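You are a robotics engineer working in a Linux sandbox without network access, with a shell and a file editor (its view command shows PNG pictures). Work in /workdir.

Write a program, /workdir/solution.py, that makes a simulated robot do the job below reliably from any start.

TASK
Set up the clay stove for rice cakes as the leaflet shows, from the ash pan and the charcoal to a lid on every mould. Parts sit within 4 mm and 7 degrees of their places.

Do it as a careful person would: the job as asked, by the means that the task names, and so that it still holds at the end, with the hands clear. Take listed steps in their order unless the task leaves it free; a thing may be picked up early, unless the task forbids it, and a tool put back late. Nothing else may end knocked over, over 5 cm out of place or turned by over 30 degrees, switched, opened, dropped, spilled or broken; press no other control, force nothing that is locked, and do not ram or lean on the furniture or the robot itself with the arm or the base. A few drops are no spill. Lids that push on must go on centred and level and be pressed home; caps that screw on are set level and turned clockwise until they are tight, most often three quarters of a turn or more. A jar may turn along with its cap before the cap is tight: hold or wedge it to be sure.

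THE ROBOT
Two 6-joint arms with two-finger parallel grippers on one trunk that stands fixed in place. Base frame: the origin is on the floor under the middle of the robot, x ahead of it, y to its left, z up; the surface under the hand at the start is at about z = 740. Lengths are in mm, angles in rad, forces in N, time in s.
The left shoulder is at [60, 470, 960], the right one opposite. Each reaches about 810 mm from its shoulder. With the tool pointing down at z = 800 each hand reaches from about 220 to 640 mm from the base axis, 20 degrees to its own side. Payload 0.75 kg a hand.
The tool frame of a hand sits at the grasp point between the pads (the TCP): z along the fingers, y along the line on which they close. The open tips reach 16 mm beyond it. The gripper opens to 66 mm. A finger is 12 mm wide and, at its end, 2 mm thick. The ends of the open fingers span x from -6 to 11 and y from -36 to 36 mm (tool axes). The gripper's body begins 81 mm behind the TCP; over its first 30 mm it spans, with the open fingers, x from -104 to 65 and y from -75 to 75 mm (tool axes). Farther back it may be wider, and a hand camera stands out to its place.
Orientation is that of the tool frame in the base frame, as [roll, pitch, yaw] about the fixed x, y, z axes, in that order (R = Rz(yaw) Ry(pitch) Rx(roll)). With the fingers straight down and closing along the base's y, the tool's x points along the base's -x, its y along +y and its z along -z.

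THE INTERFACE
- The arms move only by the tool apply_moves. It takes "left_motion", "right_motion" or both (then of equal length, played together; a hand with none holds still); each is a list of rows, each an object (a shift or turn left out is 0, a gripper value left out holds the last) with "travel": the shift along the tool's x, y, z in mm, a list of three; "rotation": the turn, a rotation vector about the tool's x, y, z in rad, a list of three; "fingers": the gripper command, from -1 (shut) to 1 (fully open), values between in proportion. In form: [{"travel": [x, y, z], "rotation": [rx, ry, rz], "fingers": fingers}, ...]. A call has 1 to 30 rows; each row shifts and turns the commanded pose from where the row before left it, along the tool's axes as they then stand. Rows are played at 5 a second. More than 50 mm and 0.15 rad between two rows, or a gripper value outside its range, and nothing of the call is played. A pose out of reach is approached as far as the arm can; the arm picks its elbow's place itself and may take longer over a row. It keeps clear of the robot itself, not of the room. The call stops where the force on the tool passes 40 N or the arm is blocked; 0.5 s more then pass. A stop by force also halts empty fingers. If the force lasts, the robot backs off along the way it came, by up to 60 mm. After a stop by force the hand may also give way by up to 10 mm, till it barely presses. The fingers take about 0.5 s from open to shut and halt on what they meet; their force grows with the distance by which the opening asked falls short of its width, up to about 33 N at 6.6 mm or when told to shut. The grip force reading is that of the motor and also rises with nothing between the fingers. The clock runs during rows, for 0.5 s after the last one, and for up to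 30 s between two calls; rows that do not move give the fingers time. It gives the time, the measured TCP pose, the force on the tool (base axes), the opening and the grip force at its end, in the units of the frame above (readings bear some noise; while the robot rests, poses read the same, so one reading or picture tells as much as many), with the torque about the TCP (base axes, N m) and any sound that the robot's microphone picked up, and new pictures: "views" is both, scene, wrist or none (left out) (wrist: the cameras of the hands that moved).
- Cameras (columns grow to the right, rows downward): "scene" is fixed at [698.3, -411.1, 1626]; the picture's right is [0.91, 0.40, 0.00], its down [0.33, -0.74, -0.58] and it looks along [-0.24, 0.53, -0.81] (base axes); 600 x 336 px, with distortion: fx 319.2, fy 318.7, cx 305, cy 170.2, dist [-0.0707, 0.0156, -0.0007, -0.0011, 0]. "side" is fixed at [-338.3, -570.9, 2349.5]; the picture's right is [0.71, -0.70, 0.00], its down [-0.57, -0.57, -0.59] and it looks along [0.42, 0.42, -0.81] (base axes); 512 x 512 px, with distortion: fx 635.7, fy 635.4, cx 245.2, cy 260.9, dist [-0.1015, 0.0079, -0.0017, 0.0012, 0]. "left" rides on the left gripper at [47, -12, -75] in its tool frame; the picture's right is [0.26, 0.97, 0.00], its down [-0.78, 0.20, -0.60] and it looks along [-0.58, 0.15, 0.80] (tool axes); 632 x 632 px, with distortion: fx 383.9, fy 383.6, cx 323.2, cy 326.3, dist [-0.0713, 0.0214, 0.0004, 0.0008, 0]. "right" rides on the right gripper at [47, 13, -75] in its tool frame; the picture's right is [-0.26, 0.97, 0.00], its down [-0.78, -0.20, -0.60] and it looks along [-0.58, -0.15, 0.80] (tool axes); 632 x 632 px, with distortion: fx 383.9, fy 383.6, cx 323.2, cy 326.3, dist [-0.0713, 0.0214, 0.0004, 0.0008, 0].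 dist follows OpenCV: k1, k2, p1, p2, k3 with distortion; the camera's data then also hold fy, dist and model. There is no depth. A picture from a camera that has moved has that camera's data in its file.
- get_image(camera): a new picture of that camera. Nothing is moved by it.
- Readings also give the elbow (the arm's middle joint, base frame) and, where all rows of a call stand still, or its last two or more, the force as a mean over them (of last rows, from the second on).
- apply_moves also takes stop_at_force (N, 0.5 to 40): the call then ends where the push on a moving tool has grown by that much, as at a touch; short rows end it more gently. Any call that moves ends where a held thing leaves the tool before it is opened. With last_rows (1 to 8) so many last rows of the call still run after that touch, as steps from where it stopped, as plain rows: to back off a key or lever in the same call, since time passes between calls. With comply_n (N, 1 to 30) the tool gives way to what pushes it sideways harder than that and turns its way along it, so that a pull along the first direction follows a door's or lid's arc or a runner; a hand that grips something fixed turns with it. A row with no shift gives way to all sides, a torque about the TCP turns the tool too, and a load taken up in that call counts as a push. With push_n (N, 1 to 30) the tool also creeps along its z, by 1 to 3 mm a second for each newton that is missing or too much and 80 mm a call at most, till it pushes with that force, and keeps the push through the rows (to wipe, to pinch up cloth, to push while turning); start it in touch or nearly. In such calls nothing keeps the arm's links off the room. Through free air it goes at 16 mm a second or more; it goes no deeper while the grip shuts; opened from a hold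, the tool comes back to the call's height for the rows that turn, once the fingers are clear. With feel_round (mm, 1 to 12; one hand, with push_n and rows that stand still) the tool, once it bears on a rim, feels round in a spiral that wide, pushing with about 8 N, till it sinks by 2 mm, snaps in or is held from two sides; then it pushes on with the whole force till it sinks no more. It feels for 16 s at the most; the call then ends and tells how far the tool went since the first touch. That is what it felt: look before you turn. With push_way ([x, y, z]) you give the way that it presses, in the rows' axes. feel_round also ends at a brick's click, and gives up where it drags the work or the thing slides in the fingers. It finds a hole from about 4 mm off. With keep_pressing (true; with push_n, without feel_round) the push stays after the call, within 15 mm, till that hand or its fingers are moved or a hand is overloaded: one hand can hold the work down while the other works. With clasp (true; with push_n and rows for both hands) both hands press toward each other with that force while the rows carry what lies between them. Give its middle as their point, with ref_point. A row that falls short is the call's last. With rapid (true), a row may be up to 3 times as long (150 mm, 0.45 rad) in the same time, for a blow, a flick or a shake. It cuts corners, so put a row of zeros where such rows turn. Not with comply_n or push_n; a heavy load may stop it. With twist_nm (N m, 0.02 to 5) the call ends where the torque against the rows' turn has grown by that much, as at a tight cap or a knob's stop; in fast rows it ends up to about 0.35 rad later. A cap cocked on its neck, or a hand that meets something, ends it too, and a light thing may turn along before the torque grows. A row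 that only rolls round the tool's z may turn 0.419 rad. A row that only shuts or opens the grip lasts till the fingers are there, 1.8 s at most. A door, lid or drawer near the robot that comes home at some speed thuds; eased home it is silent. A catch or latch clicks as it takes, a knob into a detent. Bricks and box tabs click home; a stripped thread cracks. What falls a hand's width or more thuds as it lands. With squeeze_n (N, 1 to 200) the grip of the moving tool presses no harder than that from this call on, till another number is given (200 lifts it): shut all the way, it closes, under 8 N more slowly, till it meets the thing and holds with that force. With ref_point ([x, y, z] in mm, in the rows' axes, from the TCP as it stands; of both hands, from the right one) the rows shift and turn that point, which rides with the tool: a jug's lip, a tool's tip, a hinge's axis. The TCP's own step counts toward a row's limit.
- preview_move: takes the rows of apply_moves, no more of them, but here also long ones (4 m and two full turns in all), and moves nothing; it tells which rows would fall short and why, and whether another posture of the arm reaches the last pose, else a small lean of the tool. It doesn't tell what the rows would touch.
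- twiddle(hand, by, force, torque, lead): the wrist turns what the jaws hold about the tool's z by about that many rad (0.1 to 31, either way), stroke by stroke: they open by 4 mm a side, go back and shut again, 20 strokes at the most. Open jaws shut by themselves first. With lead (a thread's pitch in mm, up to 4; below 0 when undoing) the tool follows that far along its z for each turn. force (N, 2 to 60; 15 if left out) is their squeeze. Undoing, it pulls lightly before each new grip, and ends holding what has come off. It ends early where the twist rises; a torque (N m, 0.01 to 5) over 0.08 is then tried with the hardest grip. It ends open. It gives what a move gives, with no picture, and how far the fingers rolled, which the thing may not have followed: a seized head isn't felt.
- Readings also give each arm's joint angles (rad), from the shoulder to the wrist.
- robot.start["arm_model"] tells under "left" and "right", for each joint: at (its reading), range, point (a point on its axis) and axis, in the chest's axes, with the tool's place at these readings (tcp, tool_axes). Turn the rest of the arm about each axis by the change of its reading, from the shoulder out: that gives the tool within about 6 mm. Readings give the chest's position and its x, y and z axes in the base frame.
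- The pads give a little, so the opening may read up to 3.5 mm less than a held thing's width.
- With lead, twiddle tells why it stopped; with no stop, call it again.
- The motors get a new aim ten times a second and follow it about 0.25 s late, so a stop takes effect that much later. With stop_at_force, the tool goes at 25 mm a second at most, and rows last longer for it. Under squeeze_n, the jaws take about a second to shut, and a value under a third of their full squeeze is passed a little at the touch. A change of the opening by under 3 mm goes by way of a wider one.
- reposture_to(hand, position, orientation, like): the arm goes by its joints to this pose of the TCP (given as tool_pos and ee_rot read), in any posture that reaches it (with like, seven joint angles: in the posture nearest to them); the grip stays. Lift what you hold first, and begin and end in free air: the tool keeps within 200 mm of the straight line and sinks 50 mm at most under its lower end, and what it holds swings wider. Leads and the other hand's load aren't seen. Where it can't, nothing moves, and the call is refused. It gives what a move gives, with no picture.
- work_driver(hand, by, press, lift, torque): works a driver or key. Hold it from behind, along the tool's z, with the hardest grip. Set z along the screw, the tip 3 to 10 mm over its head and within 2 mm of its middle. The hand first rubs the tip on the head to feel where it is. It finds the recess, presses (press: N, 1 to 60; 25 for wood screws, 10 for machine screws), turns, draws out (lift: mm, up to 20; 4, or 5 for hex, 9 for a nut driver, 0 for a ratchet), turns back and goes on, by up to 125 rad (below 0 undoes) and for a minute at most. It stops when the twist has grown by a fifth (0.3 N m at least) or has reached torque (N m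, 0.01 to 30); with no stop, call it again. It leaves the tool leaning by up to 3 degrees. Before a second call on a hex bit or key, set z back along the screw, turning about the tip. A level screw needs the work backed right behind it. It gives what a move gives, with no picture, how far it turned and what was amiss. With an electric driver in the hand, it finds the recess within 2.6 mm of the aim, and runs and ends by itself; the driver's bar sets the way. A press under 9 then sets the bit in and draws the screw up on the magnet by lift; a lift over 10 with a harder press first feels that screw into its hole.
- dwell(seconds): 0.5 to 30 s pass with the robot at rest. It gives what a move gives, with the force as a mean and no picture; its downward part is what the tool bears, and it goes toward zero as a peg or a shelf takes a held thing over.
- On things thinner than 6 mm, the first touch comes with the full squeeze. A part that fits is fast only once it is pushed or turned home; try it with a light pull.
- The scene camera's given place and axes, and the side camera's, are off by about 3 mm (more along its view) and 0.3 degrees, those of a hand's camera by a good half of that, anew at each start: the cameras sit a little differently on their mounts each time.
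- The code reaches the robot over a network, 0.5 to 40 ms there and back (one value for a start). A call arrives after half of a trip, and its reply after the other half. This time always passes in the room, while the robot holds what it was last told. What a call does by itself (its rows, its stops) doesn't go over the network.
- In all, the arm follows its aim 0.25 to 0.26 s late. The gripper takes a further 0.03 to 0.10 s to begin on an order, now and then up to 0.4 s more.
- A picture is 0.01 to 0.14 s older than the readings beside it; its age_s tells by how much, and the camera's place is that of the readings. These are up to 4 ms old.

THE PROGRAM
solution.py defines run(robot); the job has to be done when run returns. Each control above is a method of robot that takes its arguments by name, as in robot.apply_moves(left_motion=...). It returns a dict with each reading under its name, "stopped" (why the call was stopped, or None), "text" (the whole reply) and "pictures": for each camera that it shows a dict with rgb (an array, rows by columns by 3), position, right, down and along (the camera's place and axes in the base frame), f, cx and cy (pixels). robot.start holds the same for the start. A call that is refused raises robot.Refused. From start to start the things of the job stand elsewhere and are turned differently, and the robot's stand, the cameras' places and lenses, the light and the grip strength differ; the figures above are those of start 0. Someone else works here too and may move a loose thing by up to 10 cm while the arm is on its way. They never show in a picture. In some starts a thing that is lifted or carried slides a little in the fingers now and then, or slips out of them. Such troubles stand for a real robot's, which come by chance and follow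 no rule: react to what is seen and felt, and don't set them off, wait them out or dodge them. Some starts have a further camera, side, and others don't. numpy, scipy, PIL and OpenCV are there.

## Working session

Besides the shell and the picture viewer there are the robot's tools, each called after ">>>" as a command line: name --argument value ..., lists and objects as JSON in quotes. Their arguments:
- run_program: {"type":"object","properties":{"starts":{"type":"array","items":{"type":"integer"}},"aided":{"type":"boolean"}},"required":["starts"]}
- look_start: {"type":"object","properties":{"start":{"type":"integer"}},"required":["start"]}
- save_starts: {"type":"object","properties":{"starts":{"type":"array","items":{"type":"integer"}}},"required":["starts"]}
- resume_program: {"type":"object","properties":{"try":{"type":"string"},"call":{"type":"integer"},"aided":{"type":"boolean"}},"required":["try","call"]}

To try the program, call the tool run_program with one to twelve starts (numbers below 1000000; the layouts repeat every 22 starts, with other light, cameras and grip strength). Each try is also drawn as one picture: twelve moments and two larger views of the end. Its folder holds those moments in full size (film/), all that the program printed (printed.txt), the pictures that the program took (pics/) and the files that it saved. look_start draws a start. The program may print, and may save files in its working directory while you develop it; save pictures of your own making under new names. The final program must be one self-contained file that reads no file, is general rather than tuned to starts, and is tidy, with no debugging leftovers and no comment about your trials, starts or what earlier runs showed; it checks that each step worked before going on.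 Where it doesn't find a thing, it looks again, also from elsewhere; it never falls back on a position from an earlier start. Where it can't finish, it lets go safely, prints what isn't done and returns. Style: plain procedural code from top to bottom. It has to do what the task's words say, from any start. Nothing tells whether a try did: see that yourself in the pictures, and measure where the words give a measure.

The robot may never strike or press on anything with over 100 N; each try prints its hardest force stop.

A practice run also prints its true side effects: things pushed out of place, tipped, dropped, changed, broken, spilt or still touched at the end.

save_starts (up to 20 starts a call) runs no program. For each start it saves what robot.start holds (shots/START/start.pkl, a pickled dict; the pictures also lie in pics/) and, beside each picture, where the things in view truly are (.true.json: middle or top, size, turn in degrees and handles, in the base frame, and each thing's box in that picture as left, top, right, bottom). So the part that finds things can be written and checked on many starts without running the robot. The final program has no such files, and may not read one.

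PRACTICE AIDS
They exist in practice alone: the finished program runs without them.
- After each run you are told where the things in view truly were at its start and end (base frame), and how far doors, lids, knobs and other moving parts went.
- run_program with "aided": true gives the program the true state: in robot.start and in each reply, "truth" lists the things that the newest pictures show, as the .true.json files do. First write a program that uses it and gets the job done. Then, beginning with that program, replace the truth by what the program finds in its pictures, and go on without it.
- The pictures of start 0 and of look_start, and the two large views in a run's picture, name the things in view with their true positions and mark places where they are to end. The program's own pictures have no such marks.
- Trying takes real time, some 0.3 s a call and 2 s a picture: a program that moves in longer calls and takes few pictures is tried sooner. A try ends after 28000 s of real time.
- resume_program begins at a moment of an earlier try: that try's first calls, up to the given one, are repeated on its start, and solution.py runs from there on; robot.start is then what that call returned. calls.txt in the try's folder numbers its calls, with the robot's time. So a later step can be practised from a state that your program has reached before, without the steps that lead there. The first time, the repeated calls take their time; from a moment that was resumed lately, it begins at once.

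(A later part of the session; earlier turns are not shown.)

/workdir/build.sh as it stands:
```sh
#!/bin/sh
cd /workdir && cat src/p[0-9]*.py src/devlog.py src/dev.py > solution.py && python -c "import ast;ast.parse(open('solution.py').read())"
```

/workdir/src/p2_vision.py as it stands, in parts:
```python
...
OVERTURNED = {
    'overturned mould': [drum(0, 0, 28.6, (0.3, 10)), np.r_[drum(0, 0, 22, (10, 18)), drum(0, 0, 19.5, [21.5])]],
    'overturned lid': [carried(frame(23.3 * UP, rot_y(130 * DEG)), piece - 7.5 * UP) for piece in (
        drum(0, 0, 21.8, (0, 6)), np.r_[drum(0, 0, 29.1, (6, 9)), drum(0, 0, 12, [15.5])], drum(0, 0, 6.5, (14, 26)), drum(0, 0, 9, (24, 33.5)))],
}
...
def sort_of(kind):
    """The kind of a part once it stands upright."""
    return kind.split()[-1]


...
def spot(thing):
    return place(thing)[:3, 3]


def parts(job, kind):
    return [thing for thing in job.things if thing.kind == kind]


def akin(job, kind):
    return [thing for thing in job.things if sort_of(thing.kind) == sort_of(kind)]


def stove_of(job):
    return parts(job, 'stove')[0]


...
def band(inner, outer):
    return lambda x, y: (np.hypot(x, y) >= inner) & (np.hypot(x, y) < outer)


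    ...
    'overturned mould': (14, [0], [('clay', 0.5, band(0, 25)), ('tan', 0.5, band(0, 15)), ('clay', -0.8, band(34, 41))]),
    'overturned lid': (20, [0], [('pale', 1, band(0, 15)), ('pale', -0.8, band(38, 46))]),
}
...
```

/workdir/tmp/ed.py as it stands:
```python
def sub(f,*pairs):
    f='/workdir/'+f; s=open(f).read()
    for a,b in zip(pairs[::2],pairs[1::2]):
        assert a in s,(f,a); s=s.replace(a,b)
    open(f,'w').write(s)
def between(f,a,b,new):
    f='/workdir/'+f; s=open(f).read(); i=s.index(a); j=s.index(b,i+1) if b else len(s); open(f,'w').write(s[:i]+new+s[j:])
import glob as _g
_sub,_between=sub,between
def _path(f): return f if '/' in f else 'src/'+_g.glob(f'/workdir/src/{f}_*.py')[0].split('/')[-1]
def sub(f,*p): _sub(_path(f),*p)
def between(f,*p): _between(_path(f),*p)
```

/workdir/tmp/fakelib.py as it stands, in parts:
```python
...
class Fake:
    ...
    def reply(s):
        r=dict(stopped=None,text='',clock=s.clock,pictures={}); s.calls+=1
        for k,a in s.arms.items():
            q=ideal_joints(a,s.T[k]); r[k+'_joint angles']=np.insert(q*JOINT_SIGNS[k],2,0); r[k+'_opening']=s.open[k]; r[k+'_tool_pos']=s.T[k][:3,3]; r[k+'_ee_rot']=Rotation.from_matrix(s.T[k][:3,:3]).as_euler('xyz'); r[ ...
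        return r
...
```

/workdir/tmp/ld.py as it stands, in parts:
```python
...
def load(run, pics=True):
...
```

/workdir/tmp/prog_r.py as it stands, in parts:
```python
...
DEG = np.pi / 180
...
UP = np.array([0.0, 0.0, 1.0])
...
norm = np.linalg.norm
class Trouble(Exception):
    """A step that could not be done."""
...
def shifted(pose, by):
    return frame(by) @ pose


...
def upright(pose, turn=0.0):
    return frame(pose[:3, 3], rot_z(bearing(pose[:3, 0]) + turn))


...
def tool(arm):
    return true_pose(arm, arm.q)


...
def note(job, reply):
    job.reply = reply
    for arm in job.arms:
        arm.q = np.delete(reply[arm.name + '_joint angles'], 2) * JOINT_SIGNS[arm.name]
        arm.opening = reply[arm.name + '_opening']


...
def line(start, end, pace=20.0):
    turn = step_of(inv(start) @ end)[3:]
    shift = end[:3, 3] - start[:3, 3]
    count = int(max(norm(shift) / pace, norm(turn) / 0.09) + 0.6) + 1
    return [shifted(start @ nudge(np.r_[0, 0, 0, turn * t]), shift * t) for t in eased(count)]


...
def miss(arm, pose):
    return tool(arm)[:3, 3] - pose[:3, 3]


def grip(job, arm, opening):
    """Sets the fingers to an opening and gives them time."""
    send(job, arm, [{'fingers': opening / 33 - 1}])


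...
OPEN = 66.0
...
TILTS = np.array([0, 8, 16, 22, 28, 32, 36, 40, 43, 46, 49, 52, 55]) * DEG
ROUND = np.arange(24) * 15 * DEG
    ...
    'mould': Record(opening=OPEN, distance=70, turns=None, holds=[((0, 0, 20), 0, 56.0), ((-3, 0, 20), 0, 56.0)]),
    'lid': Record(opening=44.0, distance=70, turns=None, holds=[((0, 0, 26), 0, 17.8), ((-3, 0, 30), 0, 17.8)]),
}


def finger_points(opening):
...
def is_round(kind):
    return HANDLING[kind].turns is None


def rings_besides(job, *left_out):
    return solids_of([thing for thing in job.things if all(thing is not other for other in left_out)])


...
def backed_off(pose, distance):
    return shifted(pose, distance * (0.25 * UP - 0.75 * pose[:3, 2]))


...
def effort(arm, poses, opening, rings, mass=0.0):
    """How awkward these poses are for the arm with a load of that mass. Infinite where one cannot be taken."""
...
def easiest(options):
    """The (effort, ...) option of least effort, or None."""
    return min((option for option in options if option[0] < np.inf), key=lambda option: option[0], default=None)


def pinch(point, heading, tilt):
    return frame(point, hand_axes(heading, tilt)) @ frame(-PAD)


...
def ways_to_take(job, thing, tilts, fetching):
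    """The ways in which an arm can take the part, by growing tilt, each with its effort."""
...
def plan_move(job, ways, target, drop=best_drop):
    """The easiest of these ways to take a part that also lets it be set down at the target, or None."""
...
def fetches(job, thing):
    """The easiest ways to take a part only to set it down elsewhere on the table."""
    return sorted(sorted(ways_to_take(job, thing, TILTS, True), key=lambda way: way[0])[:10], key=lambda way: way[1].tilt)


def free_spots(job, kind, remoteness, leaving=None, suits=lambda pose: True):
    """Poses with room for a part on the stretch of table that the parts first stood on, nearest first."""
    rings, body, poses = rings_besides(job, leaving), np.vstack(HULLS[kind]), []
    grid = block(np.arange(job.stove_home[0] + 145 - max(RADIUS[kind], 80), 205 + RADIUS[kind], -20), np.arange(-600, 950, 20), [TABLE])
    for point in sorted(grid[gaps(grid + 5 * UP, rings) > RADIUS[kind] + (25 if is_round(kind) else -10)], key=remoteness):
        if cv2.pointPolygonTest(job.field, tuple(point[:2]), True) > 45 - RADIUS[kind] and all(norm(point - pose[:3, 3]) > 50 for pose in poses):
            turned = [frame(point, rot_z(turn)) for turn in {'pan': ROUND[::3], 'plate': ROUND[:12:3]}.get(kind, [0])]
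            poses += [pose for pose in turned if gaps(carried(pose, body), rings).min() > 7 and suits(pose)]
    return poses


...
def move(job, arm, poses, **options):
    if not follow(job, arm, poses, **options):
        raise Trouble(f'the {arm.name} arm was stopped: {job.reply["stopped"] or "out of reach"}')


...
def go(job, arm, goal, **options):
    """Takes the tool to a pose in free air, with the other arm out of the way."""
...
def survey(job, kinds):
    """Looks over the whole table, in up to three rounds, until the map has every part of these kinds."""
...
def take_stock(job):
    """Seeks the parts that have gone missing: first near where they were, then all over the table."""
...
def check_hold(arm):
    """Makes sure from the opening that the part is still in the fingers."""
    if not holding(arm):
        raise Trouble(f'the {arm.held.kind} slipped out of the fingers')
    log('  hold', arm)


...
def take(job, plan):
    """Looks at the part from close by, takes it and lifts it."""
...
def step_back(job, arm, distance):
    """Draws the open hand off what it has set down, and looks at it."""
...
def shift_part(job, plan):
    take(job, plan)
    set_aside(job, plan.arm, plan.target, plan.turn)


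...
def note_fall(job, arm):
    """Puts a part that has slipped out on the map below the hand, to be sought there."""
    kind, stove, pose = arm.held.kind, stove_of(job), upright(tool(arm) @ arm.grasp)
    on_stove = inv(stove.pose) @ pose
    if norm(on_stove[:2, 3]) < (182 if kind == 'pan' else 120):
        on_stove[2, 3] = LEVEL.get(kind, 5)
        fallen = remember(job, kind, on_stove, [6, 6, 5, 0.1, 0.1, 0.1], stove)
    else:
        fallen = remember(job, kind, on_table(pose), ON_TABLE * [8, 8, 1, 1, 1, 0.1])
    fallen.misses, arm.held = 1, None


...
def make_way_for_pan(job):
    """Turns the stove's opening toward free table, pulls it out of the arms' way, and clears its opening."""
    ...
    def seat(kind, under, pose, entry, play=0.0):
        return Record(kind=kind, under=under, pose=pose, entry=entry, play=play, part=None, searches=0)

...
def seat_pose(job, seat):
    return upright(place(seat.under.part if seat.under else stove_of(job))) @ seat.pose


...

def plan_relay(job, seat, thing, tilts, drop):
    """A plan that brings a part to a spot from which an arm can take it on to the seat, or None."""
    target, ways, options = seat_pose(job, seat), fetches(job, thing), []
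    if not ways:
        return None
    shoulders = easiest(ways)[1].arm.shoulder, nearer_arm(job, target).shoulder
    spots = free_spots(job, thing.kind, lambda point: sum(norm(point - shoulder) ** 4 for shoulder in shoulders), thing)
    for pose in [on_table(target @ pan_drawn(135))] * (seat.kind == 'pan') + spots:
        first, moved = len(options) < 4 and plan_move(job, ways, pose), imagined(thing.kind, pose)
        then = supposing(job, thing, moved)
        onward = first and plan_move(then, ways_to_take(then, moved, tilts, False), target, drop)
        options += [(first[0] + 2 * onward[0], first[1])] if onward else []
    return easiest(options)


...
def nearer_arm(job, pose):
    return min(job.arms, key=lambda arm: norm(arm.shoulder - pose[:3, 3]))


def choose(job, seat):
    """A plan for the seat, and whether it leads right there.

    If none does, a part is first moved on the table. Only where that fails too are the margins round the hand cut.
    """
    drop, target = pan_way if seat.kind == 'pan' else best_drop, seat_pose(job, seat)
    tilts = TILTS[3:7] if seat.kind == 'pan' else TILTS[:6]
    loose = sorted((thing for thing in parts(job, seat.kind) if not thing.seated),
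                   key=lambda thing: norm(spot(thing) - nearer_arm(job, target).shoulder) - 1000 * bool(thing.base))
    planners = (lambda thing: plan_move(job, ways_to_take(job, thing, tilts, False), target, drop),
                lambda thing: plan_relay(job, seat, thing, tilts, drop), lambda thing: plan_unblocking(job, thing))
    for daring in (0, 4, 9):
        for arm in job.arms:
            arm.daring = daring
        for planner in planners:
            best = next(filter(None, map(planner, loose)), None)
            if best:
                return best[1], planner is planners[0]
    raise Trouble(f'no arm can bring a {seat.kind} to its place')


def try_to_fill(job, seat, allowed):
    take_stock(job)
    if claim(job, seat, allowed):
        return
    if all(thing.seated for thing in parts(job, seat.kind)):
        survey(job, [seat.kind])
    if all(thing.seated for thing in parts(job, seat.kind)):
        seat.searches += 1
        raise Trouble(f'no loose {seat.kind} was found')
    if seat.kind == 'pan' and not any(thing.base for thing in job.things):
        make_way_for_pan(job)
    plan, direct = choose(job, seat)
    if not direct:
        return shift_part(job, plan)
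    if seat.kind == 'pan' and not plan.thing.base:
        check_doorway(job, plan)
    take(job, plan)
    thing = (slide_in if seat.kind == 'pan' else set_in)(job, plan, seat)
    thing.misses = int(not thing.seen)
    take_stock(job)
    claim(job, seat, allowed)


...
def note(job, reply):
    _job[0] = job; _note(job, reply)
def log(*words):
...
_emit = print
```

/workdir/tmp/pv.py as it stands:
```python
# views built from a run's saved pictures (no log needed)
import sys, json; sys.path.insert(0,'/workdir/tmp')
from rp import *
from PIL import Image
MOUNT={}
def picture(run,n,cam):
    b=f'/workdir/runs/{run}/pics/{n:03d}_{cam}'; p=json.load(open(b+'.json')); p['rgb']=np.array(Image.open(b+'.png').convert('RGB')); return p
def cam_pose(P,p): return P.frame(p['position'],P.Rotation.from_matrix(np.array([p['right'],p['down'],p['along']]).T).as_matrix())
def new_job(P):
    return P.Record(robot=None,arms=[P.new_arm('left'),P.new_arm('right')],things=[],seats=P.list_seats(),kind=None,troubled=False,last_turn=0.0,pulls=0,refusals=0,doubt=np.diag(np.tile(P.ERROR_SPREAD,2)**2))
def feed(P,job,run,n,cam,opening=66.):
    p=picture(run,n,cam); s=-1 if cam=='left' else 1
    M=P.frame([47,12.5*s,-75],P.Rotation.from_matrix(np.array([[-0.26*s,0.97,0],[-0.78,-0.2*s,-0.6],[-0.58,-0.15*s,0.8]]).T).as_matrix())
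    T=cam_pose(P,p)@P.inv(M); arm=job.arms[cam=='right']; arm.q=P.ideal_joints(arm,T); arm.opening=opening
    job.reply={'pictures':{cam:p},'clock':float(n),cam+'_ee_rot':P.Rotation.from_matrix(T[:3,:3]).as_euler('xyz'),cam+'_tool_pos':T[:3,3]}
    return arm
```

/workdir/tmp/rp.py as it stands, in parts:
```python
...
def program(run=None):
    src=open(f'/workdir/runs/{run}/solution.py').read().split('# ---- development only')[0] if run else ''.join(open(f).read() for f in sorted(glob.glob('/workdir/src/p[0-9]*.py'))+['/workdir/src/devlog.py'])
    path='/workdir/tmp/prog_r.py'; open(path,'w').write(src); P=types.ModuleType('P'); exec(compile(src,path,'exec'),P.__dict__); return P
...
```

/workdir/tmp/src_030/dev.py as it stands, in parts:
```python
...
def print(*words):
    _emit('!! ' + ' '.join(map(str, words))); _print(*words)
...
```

```bash
cd /workdir/tmp && cat > e113.py <<'EOF'
from ed import *
sub('p2', "('pale', 1, band(0, 15)), ('pale', -0.8, band(38, 46))", "('pale', 1, band(0, 25)), ('pale', -1, band(34, 41))")
sub('p3', """holds=[((0, 0, 26), 0, 17.8), ((-3, 0, 30), 0, 17.8)]),
""", """holds=[((0, 0, 26), 0, 17.8), ((-3, 0, 30), 0, 17.8)]),
    'overturned mould': Record(opening=OPEN, distance=70, turns=None, holds=[((0, 0, 9), 0, 56.0)]),
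    'overturned lid': Record(opening=OPEN, distance=70, turns=[0], holds=[((-1.5, 0, 20), heading, 58.0) for heading in (0, np.pi)]),
""",
"{'pan': ROUND[::3], 'plate': ROUND[:12:3]}.get(kind, [0])]", "([0] if is_round(kind) else ROUND[:12 if kind == 'plate' else 24:3])]")
sub('p4', "kind, stove, pose = arm.held.kind, stove_of(job), upright(tool(arm) @ arm.grasp)", "kind, stove, pose = sort_of(arm.held.kind), stove_of(job), upright(tool(arm) @ arm.grasp)",
'"""Puts a part that has slipped out on the map below the hand, to be sought there."""', '"""Puts a part that has left the fingers on the map below the hand, to be sought there."""')
sub('p5', """def plan_relay(job, seat, thing, tilts, drop):
    \"\"\"A plan that brings a part to a spot from which an arm can take it on to the seat, or None.\"\"\"
    target, ways, options = seat_pose(job, seat), fetches(job, thing), []
""", """def plan_relay(job, thing, target, tilts, drop):
    \"\"\"A plan that brings a part to a spot from which an arm can take it on to the target, or None.\"\"\"
    ways, options = fetches(job, thing), []
""", "(seat.kind == 'pan') + spots", "(thing.kind == 'pan') + spots")
between('p5', "def choose(", "    planners = ", '''def choose(job, loose, target, tilts, drop):
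    """A plan that brings one of the loose parts toward the target, and whether it leads right there.

    If none does, a part is first moved on the table. Only where that fails too are the margins round the hand cut.
    """
    loose = sorted(loose, key=lambda thing: norm(spot(thing) - nearer_arm(job, target).shoulder) - 1000 * bool(thing.base))
''')
sub('p5', "plan_relay(job, seat, thing, tilts, drop), lambda", "plan_relay(job, thing, target, tilts, drop), lambda",
"""    raise Trouble(f'no arm can bring a {seat.kind} to its place')
""", """    raise Trouble(f'no arm can bring the {loose[0].kind} to its place')


def tipping_pose(target, heading):
    return pinch(target[:3, 3] + 30 * UP, heading, 65 * DEG)


def best_tipping(job, arm, kind, hold, target, leaving):
    \"\"\"The easiest heading at which the arm can hold a part over the target with the hand tilted far forward.\"\"\"
    rings, poses = rings_besides(job, leaving), [(tipping_pose(target, heading), heading) for heading in ROUND]
    return easiest((effort(arm, [pose, backed_off(pose, 60)], OPEN, rings), heading) for pose, heading in poses)


def turn_up(job, thing):
    \"\"\"Takes an overturned part with the hand tilted back, tilts the hand forward and lets the part tip onto its base.\"\"\"
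    spots = free_spots(job, 'basket', lambda point: norm(point - spot(thing)), thing)
    ends = [(best_tipping(job, nearer_arm(job, pose), None, None, pose, thing), pose) for pose in spots]
    best = easiest((end[0] + 0.04 * norm(pose[:3, 3] - spot(thing)), pose) for end, pose in ends if end)
    if not best:
        raise Trouble(f'there is no room to turn the {thing.kind} up')
    plan, direct = choose(job, [thing], best[1], [-40 * DEG], best_tipping)
    if not direct:
        return shift_part(job, plan)
    arm, end = plan.arm, tipping_pose(plan.target, plan.turn)
    take(job, plan)
    go(job, arm, shifted(end, 30 * UP))
    check_hold(arm)
    move(job, arm, line(tool(arm), end, 10), touching=True)
    log('  tip', np.round(miss(arm, end), 1))
    note_fall(job, arm)
    grip(job, arm, OPEN)
    step_back(job, arm, 60)
""")
between('p5', "    if all(thing.seated for thing in parts(job, seat.kind)):\n        survey", "    if not direct:\n        return shift_part(job, plan)\n    if seat.kind", '''    if all(thing.seated for thing in akin(job, seat.kind)):
        survey(job, [seat.kind])
    if all(thing.seated for thing in akin(job, seat.kind)):
        seat.searches += 1
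        raise Trouble(f'no loose {seat.kind} was found')
    if all(thing.seated for thing in parts(job, seat.kind)):
        return turn_up(job, next(thing for thing in akin(job, seat.kind) if not thing.seated))
    if seat.kind == 'pan' and not any(thing.base for thing in job.things):
        make_way_for_pan(job)
    tilts, drop = (TILTS[3:7], pan_way) if seat.kind == 'pan' else (TILTS[:6], best_drop)
    plan, direct = choose(job, [thing for thing in parts(job, seat.kind) if not thing.seated], seat_pose(job, seat), tilts, drop)
''')
EOF
python e113.py; cat > exp_mode_over.py <<'EOF'
# overturns small parts on purpose, near the stove, and goes on with the job
_rng = np.random.default_rng(5)
def _odd(job):
    return [(t['name'].split()[-1], np.round(t['centre']).astype(int).tolist(), int(t['tilt'])) for t in job.reply.get('truth') or [] if t['tilt'] > 8]
def _overturn(job, kind):
    stove = spot(stove_of(job))
    def pose_of(target, heading): return pinch(target[:3, 3] + (62 if kind == 'mould' else 40) * UP, heading, (92 if kind == 'mould' else 72) * DEG)
    def drop(job, arm, kind, hold, target, leaving):
        rings = rings_besides(job, leaving)
        return easiest((effort(arm, [pose_of(target, h), backed_off(pose_of(target, h), 60)], OPEN, rings), h) for h in ROUND)
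    spots = free_spots(job, 'mould', lambda p: norm(p - stove) + _rng.uniform(0, 250))[:12]
    for thing in sorted([t for t in parts(job, kind) if not t.base], key=lambda t: -spot(t)[1])[:3]:
        for target in spots:
            best = plan_move(job, ways_to_take(job, thing, [-40 * DEG], False), target, drop)
            if best:
                plan = best[1]; arm = plan.arm; end = pose_of(target, plan.turn)
                take(job, plan); go(job, arm, shifted(end, 30 * UP)); move(job, arm, line(tool(arm), end, 10))
                note_fall(job, arm); grip(job, arm, OPEN); step_back(job, arm, 60)
                _emit(f'INJECTED {kind} {_odd(job)}')
                return True
_ttf = try_to_fill
def try_to_fill(job, seat, *a):
    take_stock(job)
    _emit(f'state {_odd(job)} map {[(t.kind, np.round(spot(t)).astype(int).tolist()) for t in job.things if t.kind in OVERTURNED]}')
    n = job.seats.index(seat) if False else [s is seat for s in job.seats].index(True)
    if n in (4, 5, 6, 11, 12, 13) and not hasattr(seat, 'done'):
        seat.done = True
        if _overturn(job, seat.kind): return
    _ttf(job, seat, *a)
EOF
cp exp_mode_over.py exp_mode.py; cd ..; ./build.sh; cat tmp/fakeall.sh; cd tmp; python tov2.py | cut -c1-700
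```

```text
#!/bin/sh
cd /workdir; python -c "import sys; sys.path.insert(0,'tmp'); import off"; echo ${@:-$(seq 0 21)} | OMP_NUM_THREADS=1 xargs -P 2 -n 1 python tmp/fake.py 2>&1 | stdbuf -oL cut -c1-250
('58', 'mould') 0:361/27=o0.90/4mm  1:287/73=-  2:397/22=UP0.62/21mm  3:213/56=-  4:165/80=o1.00/9mm  5:307/26=-  6:389/73=o0.87/9mm  7:332/22=o0.78/12mm  8:390/72=o0.95/9mm  9:333/23=o0.72/10mm  10:391/72=o0.96/9mm  11:291/74=o1.00/11mm  12:154/54=o0.82/11mm  13:290/74=o1.00/10mm  14:162/66=o0.99/9mm  15:389/72=o1.00/10mm  16:432/69=o0.87/10mm  17:308/70=o0.98/9mm  18:311/70=o0.98/9mm  19:308/73=-  20:309/74=-  21:310/74=-  22:306/74=-  23:311/74=-  24:299/74=-  25:233/37=o0.78/10mm
('59', 'mould') 26:414/69=-  27:461/57=-  28:159/44=-  29:341/46=o0.98/6mm FALSE0.79  30:445/56=o1.00/6mm FALSE0.74  31:365/53=o0.91/7mm  32:369/54=-  33:360/53=-  34:336/58=o0.96/6mm  35:323/66=o0.91/6mm  36:337/58=o0.96/6mm  37:322/66=o0.95/5mm  38:340/58=o0.96/6mm  39:323/66=o0.91/6mm  40:337/58=o0.93/6mm  41:323/67=o0.92/5mm  42:336/58=o0.96/6mm  43:325/66=o0.95/5mm  44:338/58=o0.98/6mm  45:324/67=o0.92/5mm  46:337/58=o0.98/6mm  47:320/64=o0.94/5mm FALSE0.83
('60', 'lid') 48:436/65=UP0.82/10mm  49:281/74=o0.97/2mm/-87  50:224/85=o1.00/1mm/-87  51:449/56=o0.99/1mm/-87  52:386/82=-  53:440/59=o0.98/1mm/-87  54:447/58=o1.00/1mm/-87  55:278/37=o0.92/1mm/-88  56:444/64=o0.96/13mm/158  57:392/60=o0.91/12mm/159  58:383/88=o1.00/9mm/-165  59:451/56=o1.00/8mm/-165  60:404/66=o0.98/14mm/159  61:435/61=o0.99/8mm/-166  62:446/59=o1.00/13mm/158  63:447/59=o1.00/8mm/-166  64:282/26=-  65:430/63=o0.98/13mm/158  66:468/53=o1.00/13mm/157  67:425/63=o1.00/7mm/-164  68:384/83=o1.00/9mm/-165  69:386/73=o0.98/14mm/158  70:386/81=o1.00/9mm/-164  71:434/58=o1.00/8mm/-165  72:430/62=o0.98/13mm/158  73:472/53=o1.00/13mm/158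  74:422/63=o1.00/8mm/-164  75:386/84=o1.00/9mm
('65', 'lid') 79:430/63=o0.91/11mm/-78  80:403/71=o1.00/11mm/-75
('67', 'lid') 81:372/78=o1.00/10mm/118  82:391/75=o1.00/8mm/118  83:382/83=o1.00/8mm/117  84:382/83=o1.00/7mm/117  85:225/56=o0.88/7mm/117  86:164/47=o0.96/6mm/118  87:404/71=o1.00/6mm/117  88:438/60=o0.81/7mm/118  89:283/71=o1.00/6mm/118  90:389/75=o1.00/6mm/118  91:378/84=o1.00/6mm/117 FALSE0.76  92:384/57=o0.96/6mm/118  93:383/72=o1.00/6mm/118  94:382/73=o1.00/6mm/118  95:435/56=UP0.67/12mm  96:404/69=o1.00/6mm/118  97:405/70=o1.00/6mm/118  98:224/70=o1.00/6mm/118  99:225/42=o0.84/6mm/118  100:284/56=o0.90/6mm/118 FALSE0.75  101:392/75=o1.00/6mm/117  102:379/84=o1.00/6mm/117  103:382/72=o1.00/6mm/118  104:437/57=UP0.65/10mm  105:405/69=-
```

>>> run_program --starts '[141,143,149]' --aided true

```text
start 141: the program ran to its end; ended at 821 s after 449 calls; force stops 0; side effects: none; picture: runs/032_start141/film.png
truly, at the start (base frame, mm): clay stove middle [490.0, 314.0, 800.0], turned -87.0 degrees; ash pan middle [294.0, 614.0, 756.0], turned 2.0 degrees; charcoal basket middle [294.0, 822.0, 768.0], turned -71.0 degrees; mould plate middle [485.0, 600.0, 745.0], turned -96.0 degrees; clay mould middle [235.0, 273.0, 751.0], turned 60.0 degrees; mould lid middle [356.0, 115.0, 757.0], turned -94.0 degrees; clay mould middle [319.0, -56.0, 751.0], turned 147.0 degrees; mould lid middle [257.0, 459.0, 757.0], turned 104.0 degrees; clay mould middle [342.0, 32.0, 751.0], turned -80.0 degrees; mould lid middle [280.0, -192.0, 757.0], turned -2.0 degrees; clay mould middle [469.0, 118.0, 751.0], turned -87.0 degrees; mould lid middle [431.0, -248.0, 757.0], turned -69.0 degrees; clay mould middle [451.0, -31.0, 751.0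], turned -110.0 degrees; mould lid middle [586.0, 124.0, 757.0], turned -35.0 degrees; clay mould middle [569.0, 14.0, 751.0], turned -44.0 degrees; mould lid middle [668.0, -50.0, 757.0], turned -59.0 degrees
truly, at the end (base frame, mm): clay stove middle [497.0, 329.0, 800.0], turned -34.0 degrees; ash pan middle [455.0, 267.0, 764.0], turned -34.0 degrees; charcoal basket middle [497.0, 329.0, 812.0], turned -151.0 degrees; mould plate middle [496.0, 328.0, 857.0], turned -34.0 degrees; clay mould middle [497.0, 328.0, 861.0], turned -140.0 degrees; mould lid middle [564.0, 324.0, 884.0], turned 56.0 degrees; clay mould middle [527.0, 267.0, 861.0], turned -142.0 degrees; mould lid middle [496.0, 328.0, 884.0], turned 84.0 degrees; clay mould middle [458.0, 272.0, 861.0], turned -101.0 degrees; mould lid middle [535.0, 385.0, 884.0], turned -110.0 degrees; clay mould middle [429.0, 334.0, 861.0], turned -62.0 degrees; mould lid middle [467.0, 391.0, 884.0], turned 83.0 degrees; clay mould middle [565.0, 324.0, 861.0], turned -70.0 degrees; mould lid middle [459.0, 272.0, 884.0], turned -40.0 degrees; clay mould middle [535.0, 385.0, 861.0], turned -6.0 degrees; mould lid middle [527.0, 266.0, 884.0], turned 97.0 degrees
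the left arm was stopped: stopped in row 5 (left hand): the held thing left the tool; the commanded pose is now the measured one
The stove is set up.
clock 821.1 calls 450

start 143: the program ran to its end; ended at 1039 s after 573 calls; force stops 0; side effects: none; picture: runs/032_start143/film.png
truly, at the start (base frame, mm): clay stove middle [466.0, 166.0, 800.0], turned -86.0 degrees; ash pan middle [270.0, 444.0, 756.0], turned 11.0 degrees; charcoal basket middle [281.0, 624.0, 768.0], turned -132.0 degrees; mould plate middle [498.0, 471.0, 745.0], turned -86.0 degrees; clay mould middle [278.0, 66.0, 751.0], turned -105.0 degrees; mould lid middle [304.0, -124.0, 757.0], turned 94.0 degrees; clay mould middle [561.0, -315.0, 751.0], turned -175.0 degrees; mould lid middle [271.0, 253.0, 757.0], turned -150.0 degrees; clay mould middle [275.0, -348.0, 751.0], turned 154.0 degrees; mould lid middle [271.0, -213.0, 757.0], turned 50.0 degrees; clay mould middle [386.0, -45.0, 751.0], turned -105.0 degrees; mould lid middle [401.0, -134.0, 757.0], turned 18.0 degrees; clay mould middle [494.0, -204.0, 751.0], turned 98.0 degrees; mould lid middle [654.0, -58.0, 757.0], turned -118.0 degrees; clay mould middle [511.0, -30.0, 751.0], turned -125.0 degrees; mould lid middle [637.0, -188.0, 757.0], turned 64.0 degrees
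truly, at the end (base frame, mm): clay stove middle [473.0, 178.0, 800.0], turned -167.0 degrees; ash pan middle [458.0, 251.0, 764.0], turned -168.0 degrees; charcoal basket middle [474.0, 177.0, 812.0], turned 152.0 degrees; mould plate middle [473.0, 178.0, 857.0], turned -167.0 degrees; clay mould middle [473.0, 178.0, 861.0], turned -77.0 degrees; mould lid middle [523.0, 224.0, 884.0], turned 103.0 degrees; clay mould middle [539.0, 157.0, 861.0], turned -87.0 degrees; mould lid middle [472.0, 178.0, 884.0], turned 149.0 degrees; clay mould middle [423.0, 132.0, 861.0], turned -178.0 degrees; mould lid middle [458.0, 244.0, 884.0], turned 128.0 degrees; clay mould middle [523.0, 224.0, 861.0], turned -46.0 degrees; mould lid middle [539.0, 157.0, 884.0], turned -107.0 degrees; clay mould middle [408.0, 197.0, 861.0], turned -143.0 degrees; mould lid middle [407.0, 198.0, 884.0], turned 25.0 degrees; clay mould middle [458.0, 243.0, 861.0], turned -82.0 degrees; mould lid middle [423.0, 132.0, 884.0], turned 137.0 degrees
the plate has moved
the plate is not where it was seen
the left arm was stopped: stopped in row 5 (left hand): the held thing left the tool; the commanded pose is now the measured one
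the lid slipped out of the fingers
The stove is set up.
clock 1039.1 calls 574

start 149: the program ran to its end; ended at 793 s after 464 calls; force stops 9, the hardest at 51 N; side effects: none; picture: runs/032_start149/film.png
truly, at the start (base frame, mm): clay stove middle [481.0, 348.0, 800.0], turned -88.0 degrees; ash pan middle [272.0, 505.0, 756.0], turned -12.0 degrees; charcoal basket middle [298.0, 726.0, 768.0], turned -6.0 degrees; mould plate middle [496.0, 688.0, 745.0], turned 89.0 degrees; clay mould middle [284.0, 253.0, 751.0], turned 119.0 degrees; mould lid middle [264.0, -22.0, 757.0], turned -76.0 degrees; clay mould middle [580.0, 110.0, 751.0], turned 91.0 degrees; mould lid middle [268.0, -134.0, 757.0], turned 179.0 degrees; clay mould middle [357.0, 32.0, 751.0], turned -90.0 degrees; mould lid middle [249.0, 138.0, 757.0], turned -24.0 degrees; clay mould middle [498.0, 126.0, 751.0], turned -100.0 degrees; mould lid middle [381.0, -159.0, 757.0], turned -5.0 degrees; clay mould middle [612.0, -116.0, 751.0], turned 83.0 degrees; mould lid middle [345.0, 142.0, 757.0], turned 132.0 degrees; clay mould middle [514.0, -12.0, 751.0], turned -127.0 degrees; mould lid middle [729.0, 241.0, 757.0], turned 35.0 degrees
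truly, at the end (base frame, mm): clay stove middle [502.0, 339.0, 800.0], turned -142.0 degrees; ash pan middle [455.0, 398.0, 764.0], turned -143.0 degrees; charcoal basket middle [501.0, 339.0, 812.0], turned -58.0 degrees; mould plate middle [503.0, 341.0, 857.0], turned 37.0 degrees; clay mould middle [504.0, 340.0, 861.0], turned 156.0 degrees; mould lid middle [352.0, 167.0, 757.0], turned 22.0 degrees; clay mould middle [435.0, 332.0, 861.0], turned 143.0 degrees; clay mould middle [529.0, 403.0, 861.0], turned -8.0 degrees; mould lid middle [528.0, 402.0, 884.0], turned 11.0 degrees; clay mould middle [462.0, 395.0, 861.0], turned -78.0 degrees; mould lid middle [424.0, 138.0, 757.0], turned -126.0 degrees; clay mould middle [571.0, 349.0, 861.0], turned -179.0 degrees; mould lid middle [452.0, 53.0, 757.0], turned -79.0 degrees; clay mould middle [476.0, 278.0, 861.0], turned -166.0 degrees; mould lid middle [436.0, 331.0, 884.0], turned 52.0 degrees; clay mould middle [545.0, 286.0, 861.0], turned -71.0 degrees
the left arm was stopped: stopped in row 3 (left hand): the force on the tool passed its limit at 51 N (the readings are from after the stop); the commanded pose is now the measured one
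the left arm was stopped: stopped in row 1 (left hand): the force on the tool passed its limit at 40 N (the readings are from after the stop); the commanded pose is now the measured one
the left arm was stopped: stopped in row 1 (left hand): the force on the tool passed its limit at 40 N (the readings are from after the stop); the commanded pose is now the measured one
the left arm was stopped: stopped in row 3 (left hand): the force on the tool passed its limit at 40 N (the readings are from after the stop); the commanded pose is now the measured one
the left arm was stopped: stopped in row 2 (left hand): the force on the tool passed its limit at 40 N (the readings are from after the stop); the commanded pose is now the measured one
the left arm was stopped: stopped in row 2 (left hand): the force on the tool passed its limit at 40 N (the readings are from after the stop); the commanded pose is now the measured one
the left arm was stopped: stopped in row 3 (left hand): the force on the tool passed its limit at 40 N (the readings are from after the stop); the commanded pose is now the measured one
the left arm was stopped: stopped in row 3 (left hand): the force on the tool passed its limit at 42 N (the readings are from after the stop); the commanded pose is now the measured one
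the left arm was stopped: stopped in row 3 (left hand): the force on the tool passed its limit at 42 N (the readings are from after the stop); the commanded pose is now the measured one
Not done: 3 lid
clock 793.3 calls 465
```

```bash
cd /workdir; for r in 141 143 149; do echo == $r; grep -E "INJECTED|tip |!!|overturned|lugs" runs/032_start$r/dev.txt | grep -v "state \[\] map \[\]" | cut -c1-190 | head -48; done
```

```text
== 141
4   lugs [ 2. -2. -2.]
11   lugs [ 2.6 -2.  -2. ]
12   lugs [ 2.6 -3.  -2. ]
20   lugs [ 2.6 -4.  -2. ]
29   lugs [ 2.6 -5.  -2. ]
39   lugs [ 2.6 -6.  -2. ]
62   lugs [ 2.6 -6.  -2.6]
63   lugs [ 2.6 -6.  -2.6]
68   lugs [ 2.6 -6.  -2.6]
81   lugs [ 2.6 -7.  -2.6]
107   lugs [ 3.6 -7.  -3.6]
108   lugs [ 3.6 -7.  -4.6]
123   lugs [ 1. -1. -1.]
177 !! the left arm was stopped: stopped in row 5 (left hand): the held thing left the tool; the commanded pose is now the measured one
275 INJECTED lid [('lid', [444, 486, 756], 129)]
276 state [('lid', [444, 486, 756], 129)] map [('overturned lid', [445, 472, 740])]
290 state [('lid', [444, 486, 756], 129)] map [('overturned lid', [445, 472, 740])]
301 INJECTED lid [('lid', [444, 486, 756], 129), ('lid', [352, 190, 757], 130)]
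302 state [('lid', [444, 486, 756], 129), ('lid', [352, 190, 757], 130)] map [('overturned lid', [445, 472, 740]), ('overturned lid', [346, 192, 740])]
320 state [('lid', [444, 486, 756], 129), ('lid', [352, 190, 757], 130)] map [('overturned lid', [445, 472, 740]), ('overturned lid', [346, 192, 740])]
331 INJECTED lid [('lid', [444, 486, 756], 129), ('lid', [352, 190, 757], 130), ('lid', [438, 147, 757], 130)]
332 state [('lid', [444, 486, 756], 129), ('lid', [352, 190, 757], 130), ('lid', [438, 147, 757], 130)] map [('overturned lid', [445, 472, 740]), ('overturned lid', [346, 192, 740]), ('overt
342 state [('lid', [444, 486, 756], 129), ('lid', [352, 190, 757], 130), ('lid', [438, 147, 757], 130)] map [('overturned lid', [445, 472, 740]), ('overturned lid', [346, 192, 740]), ('overt
362 state [('lid', [444, 486, 756], 129), ('lid', [352, 190, 757], 130), ('lid', [438, 147, 757], 130)] map [('overturned lid', [445, 472, 740]), ('overturned lid', [346, 192, 740]), ('overt
363 take L t40 [] overturned lid [445 472 740] S0.94 clock 670
371   tip [-0.1  0.3 -0.4]
374 state [('lid', [352, 190, 757], 130), ('lid', [438, 147, 757], 130)] map [('overturned lid', [346, 192, 740]), ('overturned lid', [436, 149, 740])]
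389 state [('lid', [352, 190, 757], 130), ('lid', [438, 147, 757], 130)] map [('overturned lid', [346, 192, 740]), ('overturned lid', [436, 149, 740])]
390 take L t39 [pa93] overturned lid [346 192 740] S0.99 clock 719
398   tip [-1.2 -0.7 -0.4]
401 state [('lid', [438, 147, 757], 130)] map [('overturned lid', [436, 149, 740])]
417 state [('lid', [438, 147, 757], 130)] map [('overturned lid', [436, 149, 740])]
418 take L t40 [pa80] overturned lid [436 149 740] S0.99 clock 767
426   tip [0.7 0.3 0.6]
449 !! The stove is set up.
== 143
4   lugs [-2.  1. -1.]
5   lugs [ 2. -2. -4.]
6   lugs [ 2. -3. -4.]
13   lugs [ 2.9 -3.  -4. ]
22   lugs [ 2.9 -4.  -4. ]
31   lugs [ 3.9 -5.  -4. ]
40   lugs [ 3.9 -6.  -4. ]
41   lugs [ 4.9 -7.  -4. ]
49   lugs [ 5.9 -8.  -4. ]
50   lugs [ 6.9 -9.  -4. ]
51   lugs [  6.9 -10.   -4. ]
51 !! the plate has moved
55   lugs [ 0. -1. -1.]
55 !! the plate is not where it was seen
59   lugs [ 0. -1. -1.]
60   lugs [ 0. -1. -1.]
69   lugs [ 0.6 -1.  -1. ]
73   lugs [ 0.6 -1.  -1. ]
74   lugs [ 0.6 -1.  -1. ]
81   lugs [ 1.5 -1.  -1. ]
82   lugs [ 2.5 -1.  -1. ]
84   lugs [ 2.5 -1.  -1. ]
98   lugs [ 3.5 -2.  -2. ]
99   lugs [ 4.5 -2.  -2. ]
111   lugs [ 1. -1. -1.]
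255 !! the left arm was stopped: stopped in row 5 (left hand): the held thing left the tool; the commanded pose is now the measured one
346 INJECTED lid []
347 state [] map [('overturned lid', [412, 23, 740])]
354 !! the lid slipped out of the fingers
360 state [] map [('overturned lid', [412, 23, 740])]
373 state [] map [('overturned lid', [412, 23, 740])]
390 INJECTED lid [('lid', [506, -26, 757], 130)]
391 state [('lid', [506, -26, 757], 130)] map [('overturned lid', [412, 22, 740]), ('overturned lid', [510, -25, 740])]
401 state [('lid', [506, -26, 757], 130)] map [('overturned lid', [412, 22, 740]), ('overturned lid', [510, -25, 740])]
417 state [('lid', [506, -26, 757], 130)] map [('overturned lid', [412, 23, 740]), ('overturned lid', [509, -25, 740])]
429 state [('lid', [506, -26, 757], 130)] map [('overturned lid', [412, 23, 740]), ('overturned lid', [510, -25, 740])]
446 state [('lid', [506, -26, 757], 130)] map [('overturned lid', [412, 23, 740]), ('overturned lid', [510, -25, 740])]
457 state [('lid', [506, -26, 757], 130)] map [('overturned lid', [412, 22, 740]), ('overturned lid', [510, -25, 740])]
474 state [('lid', [506, -26, 757], 130)] map [('overturned lid', [412, 23, 740]), ('overturned lid', [510, -25, 740])]
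476 take R t40 [] overturned lid [412  23 740] S0.97 clock 869
483   tip [-1.3 -1.  -0.1]
486 state [('lid', [506, -26, 757], 130)] map [('overturned lid', [510, -25, 740])]
509 state [('lid', [506, -26, 757], 130)] map [('overturned lid', [509, -25, 740])]
511 take R t22 [st87] overturned lid [509 -25 740] S1.00 clock 933
522 state [('lid', [267, -340, 756], 129)] map [('overturned lid', [273, -342, 740])]
523 take R t40 [] overturned lid [ 273 -342  740] S0.97 clock 954
530   tip [ 0.5  0.  -0.6]
573 !! The stove is set up.
== 149
4   lugs [ 1. -1. -2.]
10   lugs [ 2. -1. -2.]
19   lugs [ 2. -2. -2.]
29   lugs [ 3. -3. -2.]
38   lugs [ 3.9 -4.  -2. ]
39   lugs [ 3.9 -5.  -2. ]
40   lugs [ 3.9 -6.  -2. ]
45   lugs [ 3.9 -6.  -2. ]
49   lugs [ 3.9 -7.  -3. ]
50   lugs [ 3.9 -7.  -3. ]
51   lugs [ 3.9 -7.  -3. ]
58   lugs [ 3.9 -7.  -3. ]
70   lugs [ 4.7 -8.  -3. ]
71   lugs [ 5.5 -9.  -3. ]
73   lugs [ 5.5 -9.  -4. ]
74   lugs [ 5.5 -9.  -4. ]
78   lugs [ 5.5 -9.  -4. ]
87   lugs [  6.5 -10.   -4. ]
88   lugs [  7.5 -10.   -4. ]
113   lugs [ 1.  -1.   0.5]
114   lugs [ 2.  -2.  -0.5]
115   lugs [ 2.  -2.  -1.5]
127   lugs [ 1. -1. -1.]
299 INJECTED lid [('lid', [322, 285, 757], 130)]
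299 state [('lid', [322, 285, 757], 130)] map [('overturned lid', [324, 276, 740])]
322 state [('lid', [322, 285, 757], 130)] map [('overturned lid', [324, 276, 740])]
333 INJECTED lid [('lid', [352, 167, 757], 130), ('lid', [322, 285, 757], 130)]
334 state [('lid', [352, 167, 757], 130), ('lid', [322, 285, 757], 130)] map [('overturned lid', [324, 276, 740]), ('overturned lid', [356, 160, 740])]
354 state [('lid', [352, 167, 757], 130), ('lid', [322, 285, 757], 130)] map [('overturned lid', [323, 276, 740]), ('overturned lid', [356, 160, 740])]
365 INJECTED lid [('lid', [352, 167, 757], 130), ('lid', [424, 138, 757], 130), ('lid', [322, 285, 757], 130)]
366 state [('lid', [352, 167, 757], 130), ('lid', [424, 138, 757], 130), ('lid', [322, 285, 757], 130)] map [('overturned lid', [323, 276, 740]), ('overturned lid', [356, 160, 740]), ('overt
384 state [('lid', [352, 167, 757], 130), ('lid', [424, 138, 757], 130), ('lid', [322, 285, 757], 130)] map [('overturned lid', [323, 276, 740]), ('overturned lid', [356, 160, 740]), ('overt
385 take L t36 [] overturned lid [324 276 740] S1.00 clock 684
391 !! the left arm was stopped: stopped in row 3 (left hand): the force on the tool passed its limit at 51 N (the readings are from after the stop); the commanded pose is now the measured o
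394 state [('lid', [352, 167, 757], 130), ('lid', [424, 138, 757], 130), ('lid', [322, 285, 757], 130)] map [('overturned lid', [324, 276, 740]), ('overturned lid', [356, 160, 740]), ('overt
396 take L t37 [] overturned lid [323 276 740] S1.00 clock 696
400 !! the left arm was stopped: stopped in row 1 (left hand): the force on the tool passed its limit at 40 N (the readings are from after the stop); the commanded pose is now the measured o
403 state [('lid', [352, 167, 757], 130), ('lid', [424, 138, 757], 130), ('lid', [322, 285, 757], 130)] map [('overturned lid', [323, 276, 740]), ('overturned lid', [356, 160, 740]), ('overt
405 take L t39 [] overturned lid [323 276 740] S1.00 clock 707
409 !! the left arm was stopped: stopped in row 1 (left hand): the force on the tool passed its limit at 40 N (the readings are from after the stop); the commanded pose is now the measured o
412 state [('lid', [352, 167, 757], 130), ('lid', [424, 138, 757], 130), ('lid', [322, 285, 757], 130)] map [('overturned lid', [323, 276, 740]), ('overturned lid', [356, 160, 740]), ('overt
414 take L t39 [] overturned lid [324 276 740] S0.92 clock 721
415 !! the left arm was stopped: stopped in row 3 (left hand): the force on the tool passed its limit at 40 N (the readings are from after the stop); the commanded pose is now the measured o
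418 state [('lid', [352, 167, 757], 130), ('lid', [424, 138, 757], 130), ('lid', [322, 285, 757], 130)] map [('overturned lid', [324, 276, 740]), ('overturned lid', [356, 160, 740]), ('overt
420 take L t39 [] overturned lid [324 276 740] S0.99 clock 729
421 !! the left arm was stopped: stopped in row 2 (left hand): the force on the tool passed its limit at 40 N (the readings are from after the stop); the commanded pose is now the measured o
424 state [('lid', [352, 167, 757], 130), ('lid', [424, 138, 757], 130), ('lid', [322, 285, 757], 130)] map [('overturned lid', [324, 276, 740]), ('overturned lid', [356, 160, 740]), ('overt
426 take L t39 [] overturned lid [324 276 740] S0.98 clock 736
```

```bash
cd /workdir/tmp && sed -n '/^385 /,$p' ../runs/032_start149/dev.txt | grep -v state | cut -c1-120 | head -24; cat > t149.py <<'EOF'
from pv import *
P=program(); L=load('032_start149',False); job=new_job(P)
for i in range(384,428):
    n,kw,r=L[i]; P.note(job,r); a=job.arms[0]
    print(i,n[:5],len(kw.get('left_motion',[])),np.array(r['left_tool_pos']),'F',np.array(r['left_force']),'op',r['left_opening'],'q',a.q,'STOP' if r['stopped'] else '')
EOF
python t149.py | head -34; ls ../runs/032_start149/film
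```

```text
385 take L t36 [] overturned lid [324 276 740] S1.00 clock 684
391 !! the left arm was stopped: stopped in row 3 (left hand): the force on the tool passed its limit at 51 N (the readi
396 take L t37 [] overturned lid [323 276 740] S1.00 clock 696
400 !! the left arm was stopped: stopped in row 1 (left hand): the force on the tool passed its limit at 40 N (the readi
405 take L t39 [] overturned lid [323 276 740] S1.00 clock 707
409 !! the left arm was stopped: stopped in row 1 (left hand): the force on the tool passed its limit at 40 N (the readi
414 take L t39 [] overturned lid [324 276 740] S0.92 clock 721
415 !! the left arm was stopped: stopped in row 3 (left hand): the force on the tool passed its limit at 40 N (the readi
420 take L t39 [] overturned lid [324 276 740] S0.99 clock 729
421 !! the left arm was stopped: stopped in row 2 (left hand): the force on the tool passed its limit at 40 N (the readi
426 take L t39 [] overturned lid [324 276 740] S0.98 clock 736
427 !! the left arm was stopped: stopped in row 2 (left hand): the force on the tool passed its limit at 40 N (the readi
432 take L t40 [] overturned lid [324 276 740] S0.99 clock 743
433 !! the left arm was stopped: stopped in row 3 (left hand): the force on the tool passed its limit at 40 N (the readi
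438 take L t40 [] overturned lid [323 276 740] S0.99 clock 751
439 !! the left arm was stopped: stopped in row 3 (left hand): the force on the tool passed its limit at 42 N (the readi
444 take L t40 [] overturned lid [323 276 740] S1.00 clock 758
445 !! the left arm was stopped: stopped in row 3 (left hand): the force on the tool passed its limit at 42 N (the readi
450 take L t40 [] overturned lid [323 276 740] S0.99 clock 765
453   sink 0.6
455   hold L t39 [ 0.4  0.5 -0.5  0.7 -0.2  0.8] S1.00 op 55.0 []
457   hold L t64 [ 0.4  0.5 -0.5  0.7 -0.2  0.8] S1.00 op 55.0 []
458   tip [ 8.3  8.1 -3.8]
464 !! Not done: 3 lid
384 apply 4 [398.8 343.3 974.5] F [ 0.6  0.6 -7.4] op 65.6 q [-0.43 -0.22  2.18  0.2   0.72 -0.45] 
385 apply 26 [336.3 242.3 829.2] F [ 2.6 -2.9  3.9] op 65.6 q [-0.81  0.62  1.59  0.22  1.52 -2.81] 
386 apply 3 [328.  256.9 792.9] F [  3.6 -13.5  13.6] op 65.1 q [-0.8   0.65  1.68  0.22  1.39 -2.84] 
387 apply 1 [328.5 256.8 792.4] F [  1.6 -15.4  16.4] op 65.0 q [-0.8   0.65  1.69  0.23  1.38 -2.84] 
388 apply 1 [328.4 256.7 792.5] F [  1.5 -19.1  18.4] op 65.0 q [-0.8   0.64  1.69  0.22  1.38 -2.84] 
389 apply 1 [328.4 256.9 792.6] F [  3.  -21.4  20.2] op 64.5 q [-0.8   0.64  1.69  0.22  1.38 -2.83] 
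390 apply 1 [328.4 257.1 792.6] F [ -4.7 -21.1  24.2] op 64.4 q [-0.8   0.64  1.69  0.22  1.38 -2.83] 
391 apply 3 [328.1 256.4 792.4] F [-4.2  3.8  1.1] op 65.2 q [-0.8   0.64  1.7   0.22  1.36 -2.83] STOP
392 apply 1 [327.9 256.1 792.4] F [-1.9  1.2  0.6] op 65.5 q [-0.8   0.64  1.7   0.22  1.36 -2.83] 
393 apply 4 [336.3 241.1 831.5] F [-0.6  2.4 -6. ] op 65.6 q [-0.81  0.59  1.61  0.2   1.5  -2.78] 
394 apply 0 [336.5 240.8 832. ] F [-1.1  2.1 -6.5] op 65.6 q [-0.81  0.59  1.61  0.2   1.5  -2.78] 
395 repos 0 [339.6 243.9 831.8] F [ 0.5 -3.9  6.1] op 65.3 q [-0.79  0.59  1.61  0.2   1.5  -2.77] 
396 apply 5 [331.5 247.4 818.3] F [-8.4  8.9  2.4] op 65.6 q [-0.8   0.64  1.6   0.2   1.51 -2.79] 
397 apply 2 [328.4 257.7 793.1] F [ -1.3 -25.3  25. ] op 62.8 q [-0.79  0.65  1.69  0.21  1.39 -2.83] 
398 apply 1 [329.2 258.2 792.3] F [ -1.8 -27.6  27.7] op 62.1 q [-0.79  0.64  1.69  0.22  1.38 -2.84] 
399 apply 1 [328.5 259.  793.1] F [ -5.8 -24.6  28.2] op 61.9 q [-0.79  0.64  1.69  0.22  1.38 -2.83] 
400 apply 1 [327.5 258.  793.5] F [-2.9 -0.4  2.2] op 63.6 q [-0.8   0.64  1.69  0.22  1.38 -2.83] STOP
401 apply 1 [326.9 257.2 793.3] F [-2.   1.   0.9] op 65.0 q [-0.8   0.64  1.69  0.21  1.38 -2.83] 
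402 apply 4 [336.8 239.9 832.4] F [-1.2  0.5 -6. ] op 65.4 q [-0.81  0.61  1.59  0.2   1.52 -2.76] 
403 apply 0 [336.9 239.6 832.8] F [-1.1  1.  -6.1] op 65.4 q [-0.81  0.61  1.59  0.2   1.52 -2.76] 
404 repos 0 [340.  243.1 833. ] F [-0.1 -5.6  6.7] op 65.0 q [-0.79  0.61  1.59  0.2   1.52 -2.73] 
405 apply 5 [328.9 251.4 813.9] F [ 2.8 -1.7  2.4] op 65.5 q [-0.8   0.65  1.61  0.2   1.52 -2.77] 
406 apply 2 [327.8 258.1 793.9] F [ -5.2 -23.3  18.5] op 63.0 q [-0.79  0.64  1.69  0.21  1.38 -2.81] 
407 apply 1 [328.3 258.4 793.4] F [ -8.8 -24.2  28. ] op 62.7 q [-0.79  0.64  1.7   0.21  1.38 -2.81] 
408 apply 1 [327.5 259.7 793.9] F [-14.  -19.   26.8] op 62.0 q [-0.79  0.64  1.7   0.21  1.38 -2.81] 
409 apply 1 [327.2 259.2 793.2] F [-3.2 -1.1  3. ] op 63.9 q [-0.8   0.64  1.7   0.22  1.38 -2.83] STOP
410 apply 1 [326.8 258.8 793.1] F [ 1.1 -4.4  2.1] op 64.8 q [-0.8   0.64  1.7   0.22  1.38 -2.84] 
411 apply 4 [336.3 240.3 831.8] F [-0.8  2.  -6.5] op 66.2 q [-0.81  0.61  1.59  0.21  1.51 -2.75] 
412 apply 0 [336.3 240.  832.2] F [-1.1  1.9 -5.8] op 66.2 q [-0.81  0.61  1.59  0.21  1.51 -2.75] 
413 repos 0 [339.8 243.5 831.3] F [-1.5 -4.7  7.4] op 65.1 q [-0.8   0.61  1.59  0.21  1.51 -2.72] 
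414 apply 26 [311.9 334.3 811.7] F [ 1.8 -0.2  3.6] op 66.3 q [-0.09  0.15  2.64 -1.58  0.6  -0.56] 
415 apply 3 [313.  325.2 795.7] F [-5.6  2.   3.7] op 66.3 q [-0.13  0.23  2.63 -1.7   0.59 -0.41] STOP
416 apply 1 [312.3 325.3 795.7] F [ 5.1 -0.4 -5.6] op 66.3 q [-0.13  0.23  2.63 -1.69  0.59 -0.42] 
417 apply 4 [305.4 353.9 834.7] F [ 8.7 -2.  -6.2] op 66.3 q [-0.    0.02  2.66 -1.34  0.64 -0.73] 
00_0s.png
01_33s.png
02_76s.png
03_100s.png
04_147s.png
05_190s.png
06_265s.png
07_329s.png
08_461s.png
09_573s.png
10_750s.png
11_793s.png
```

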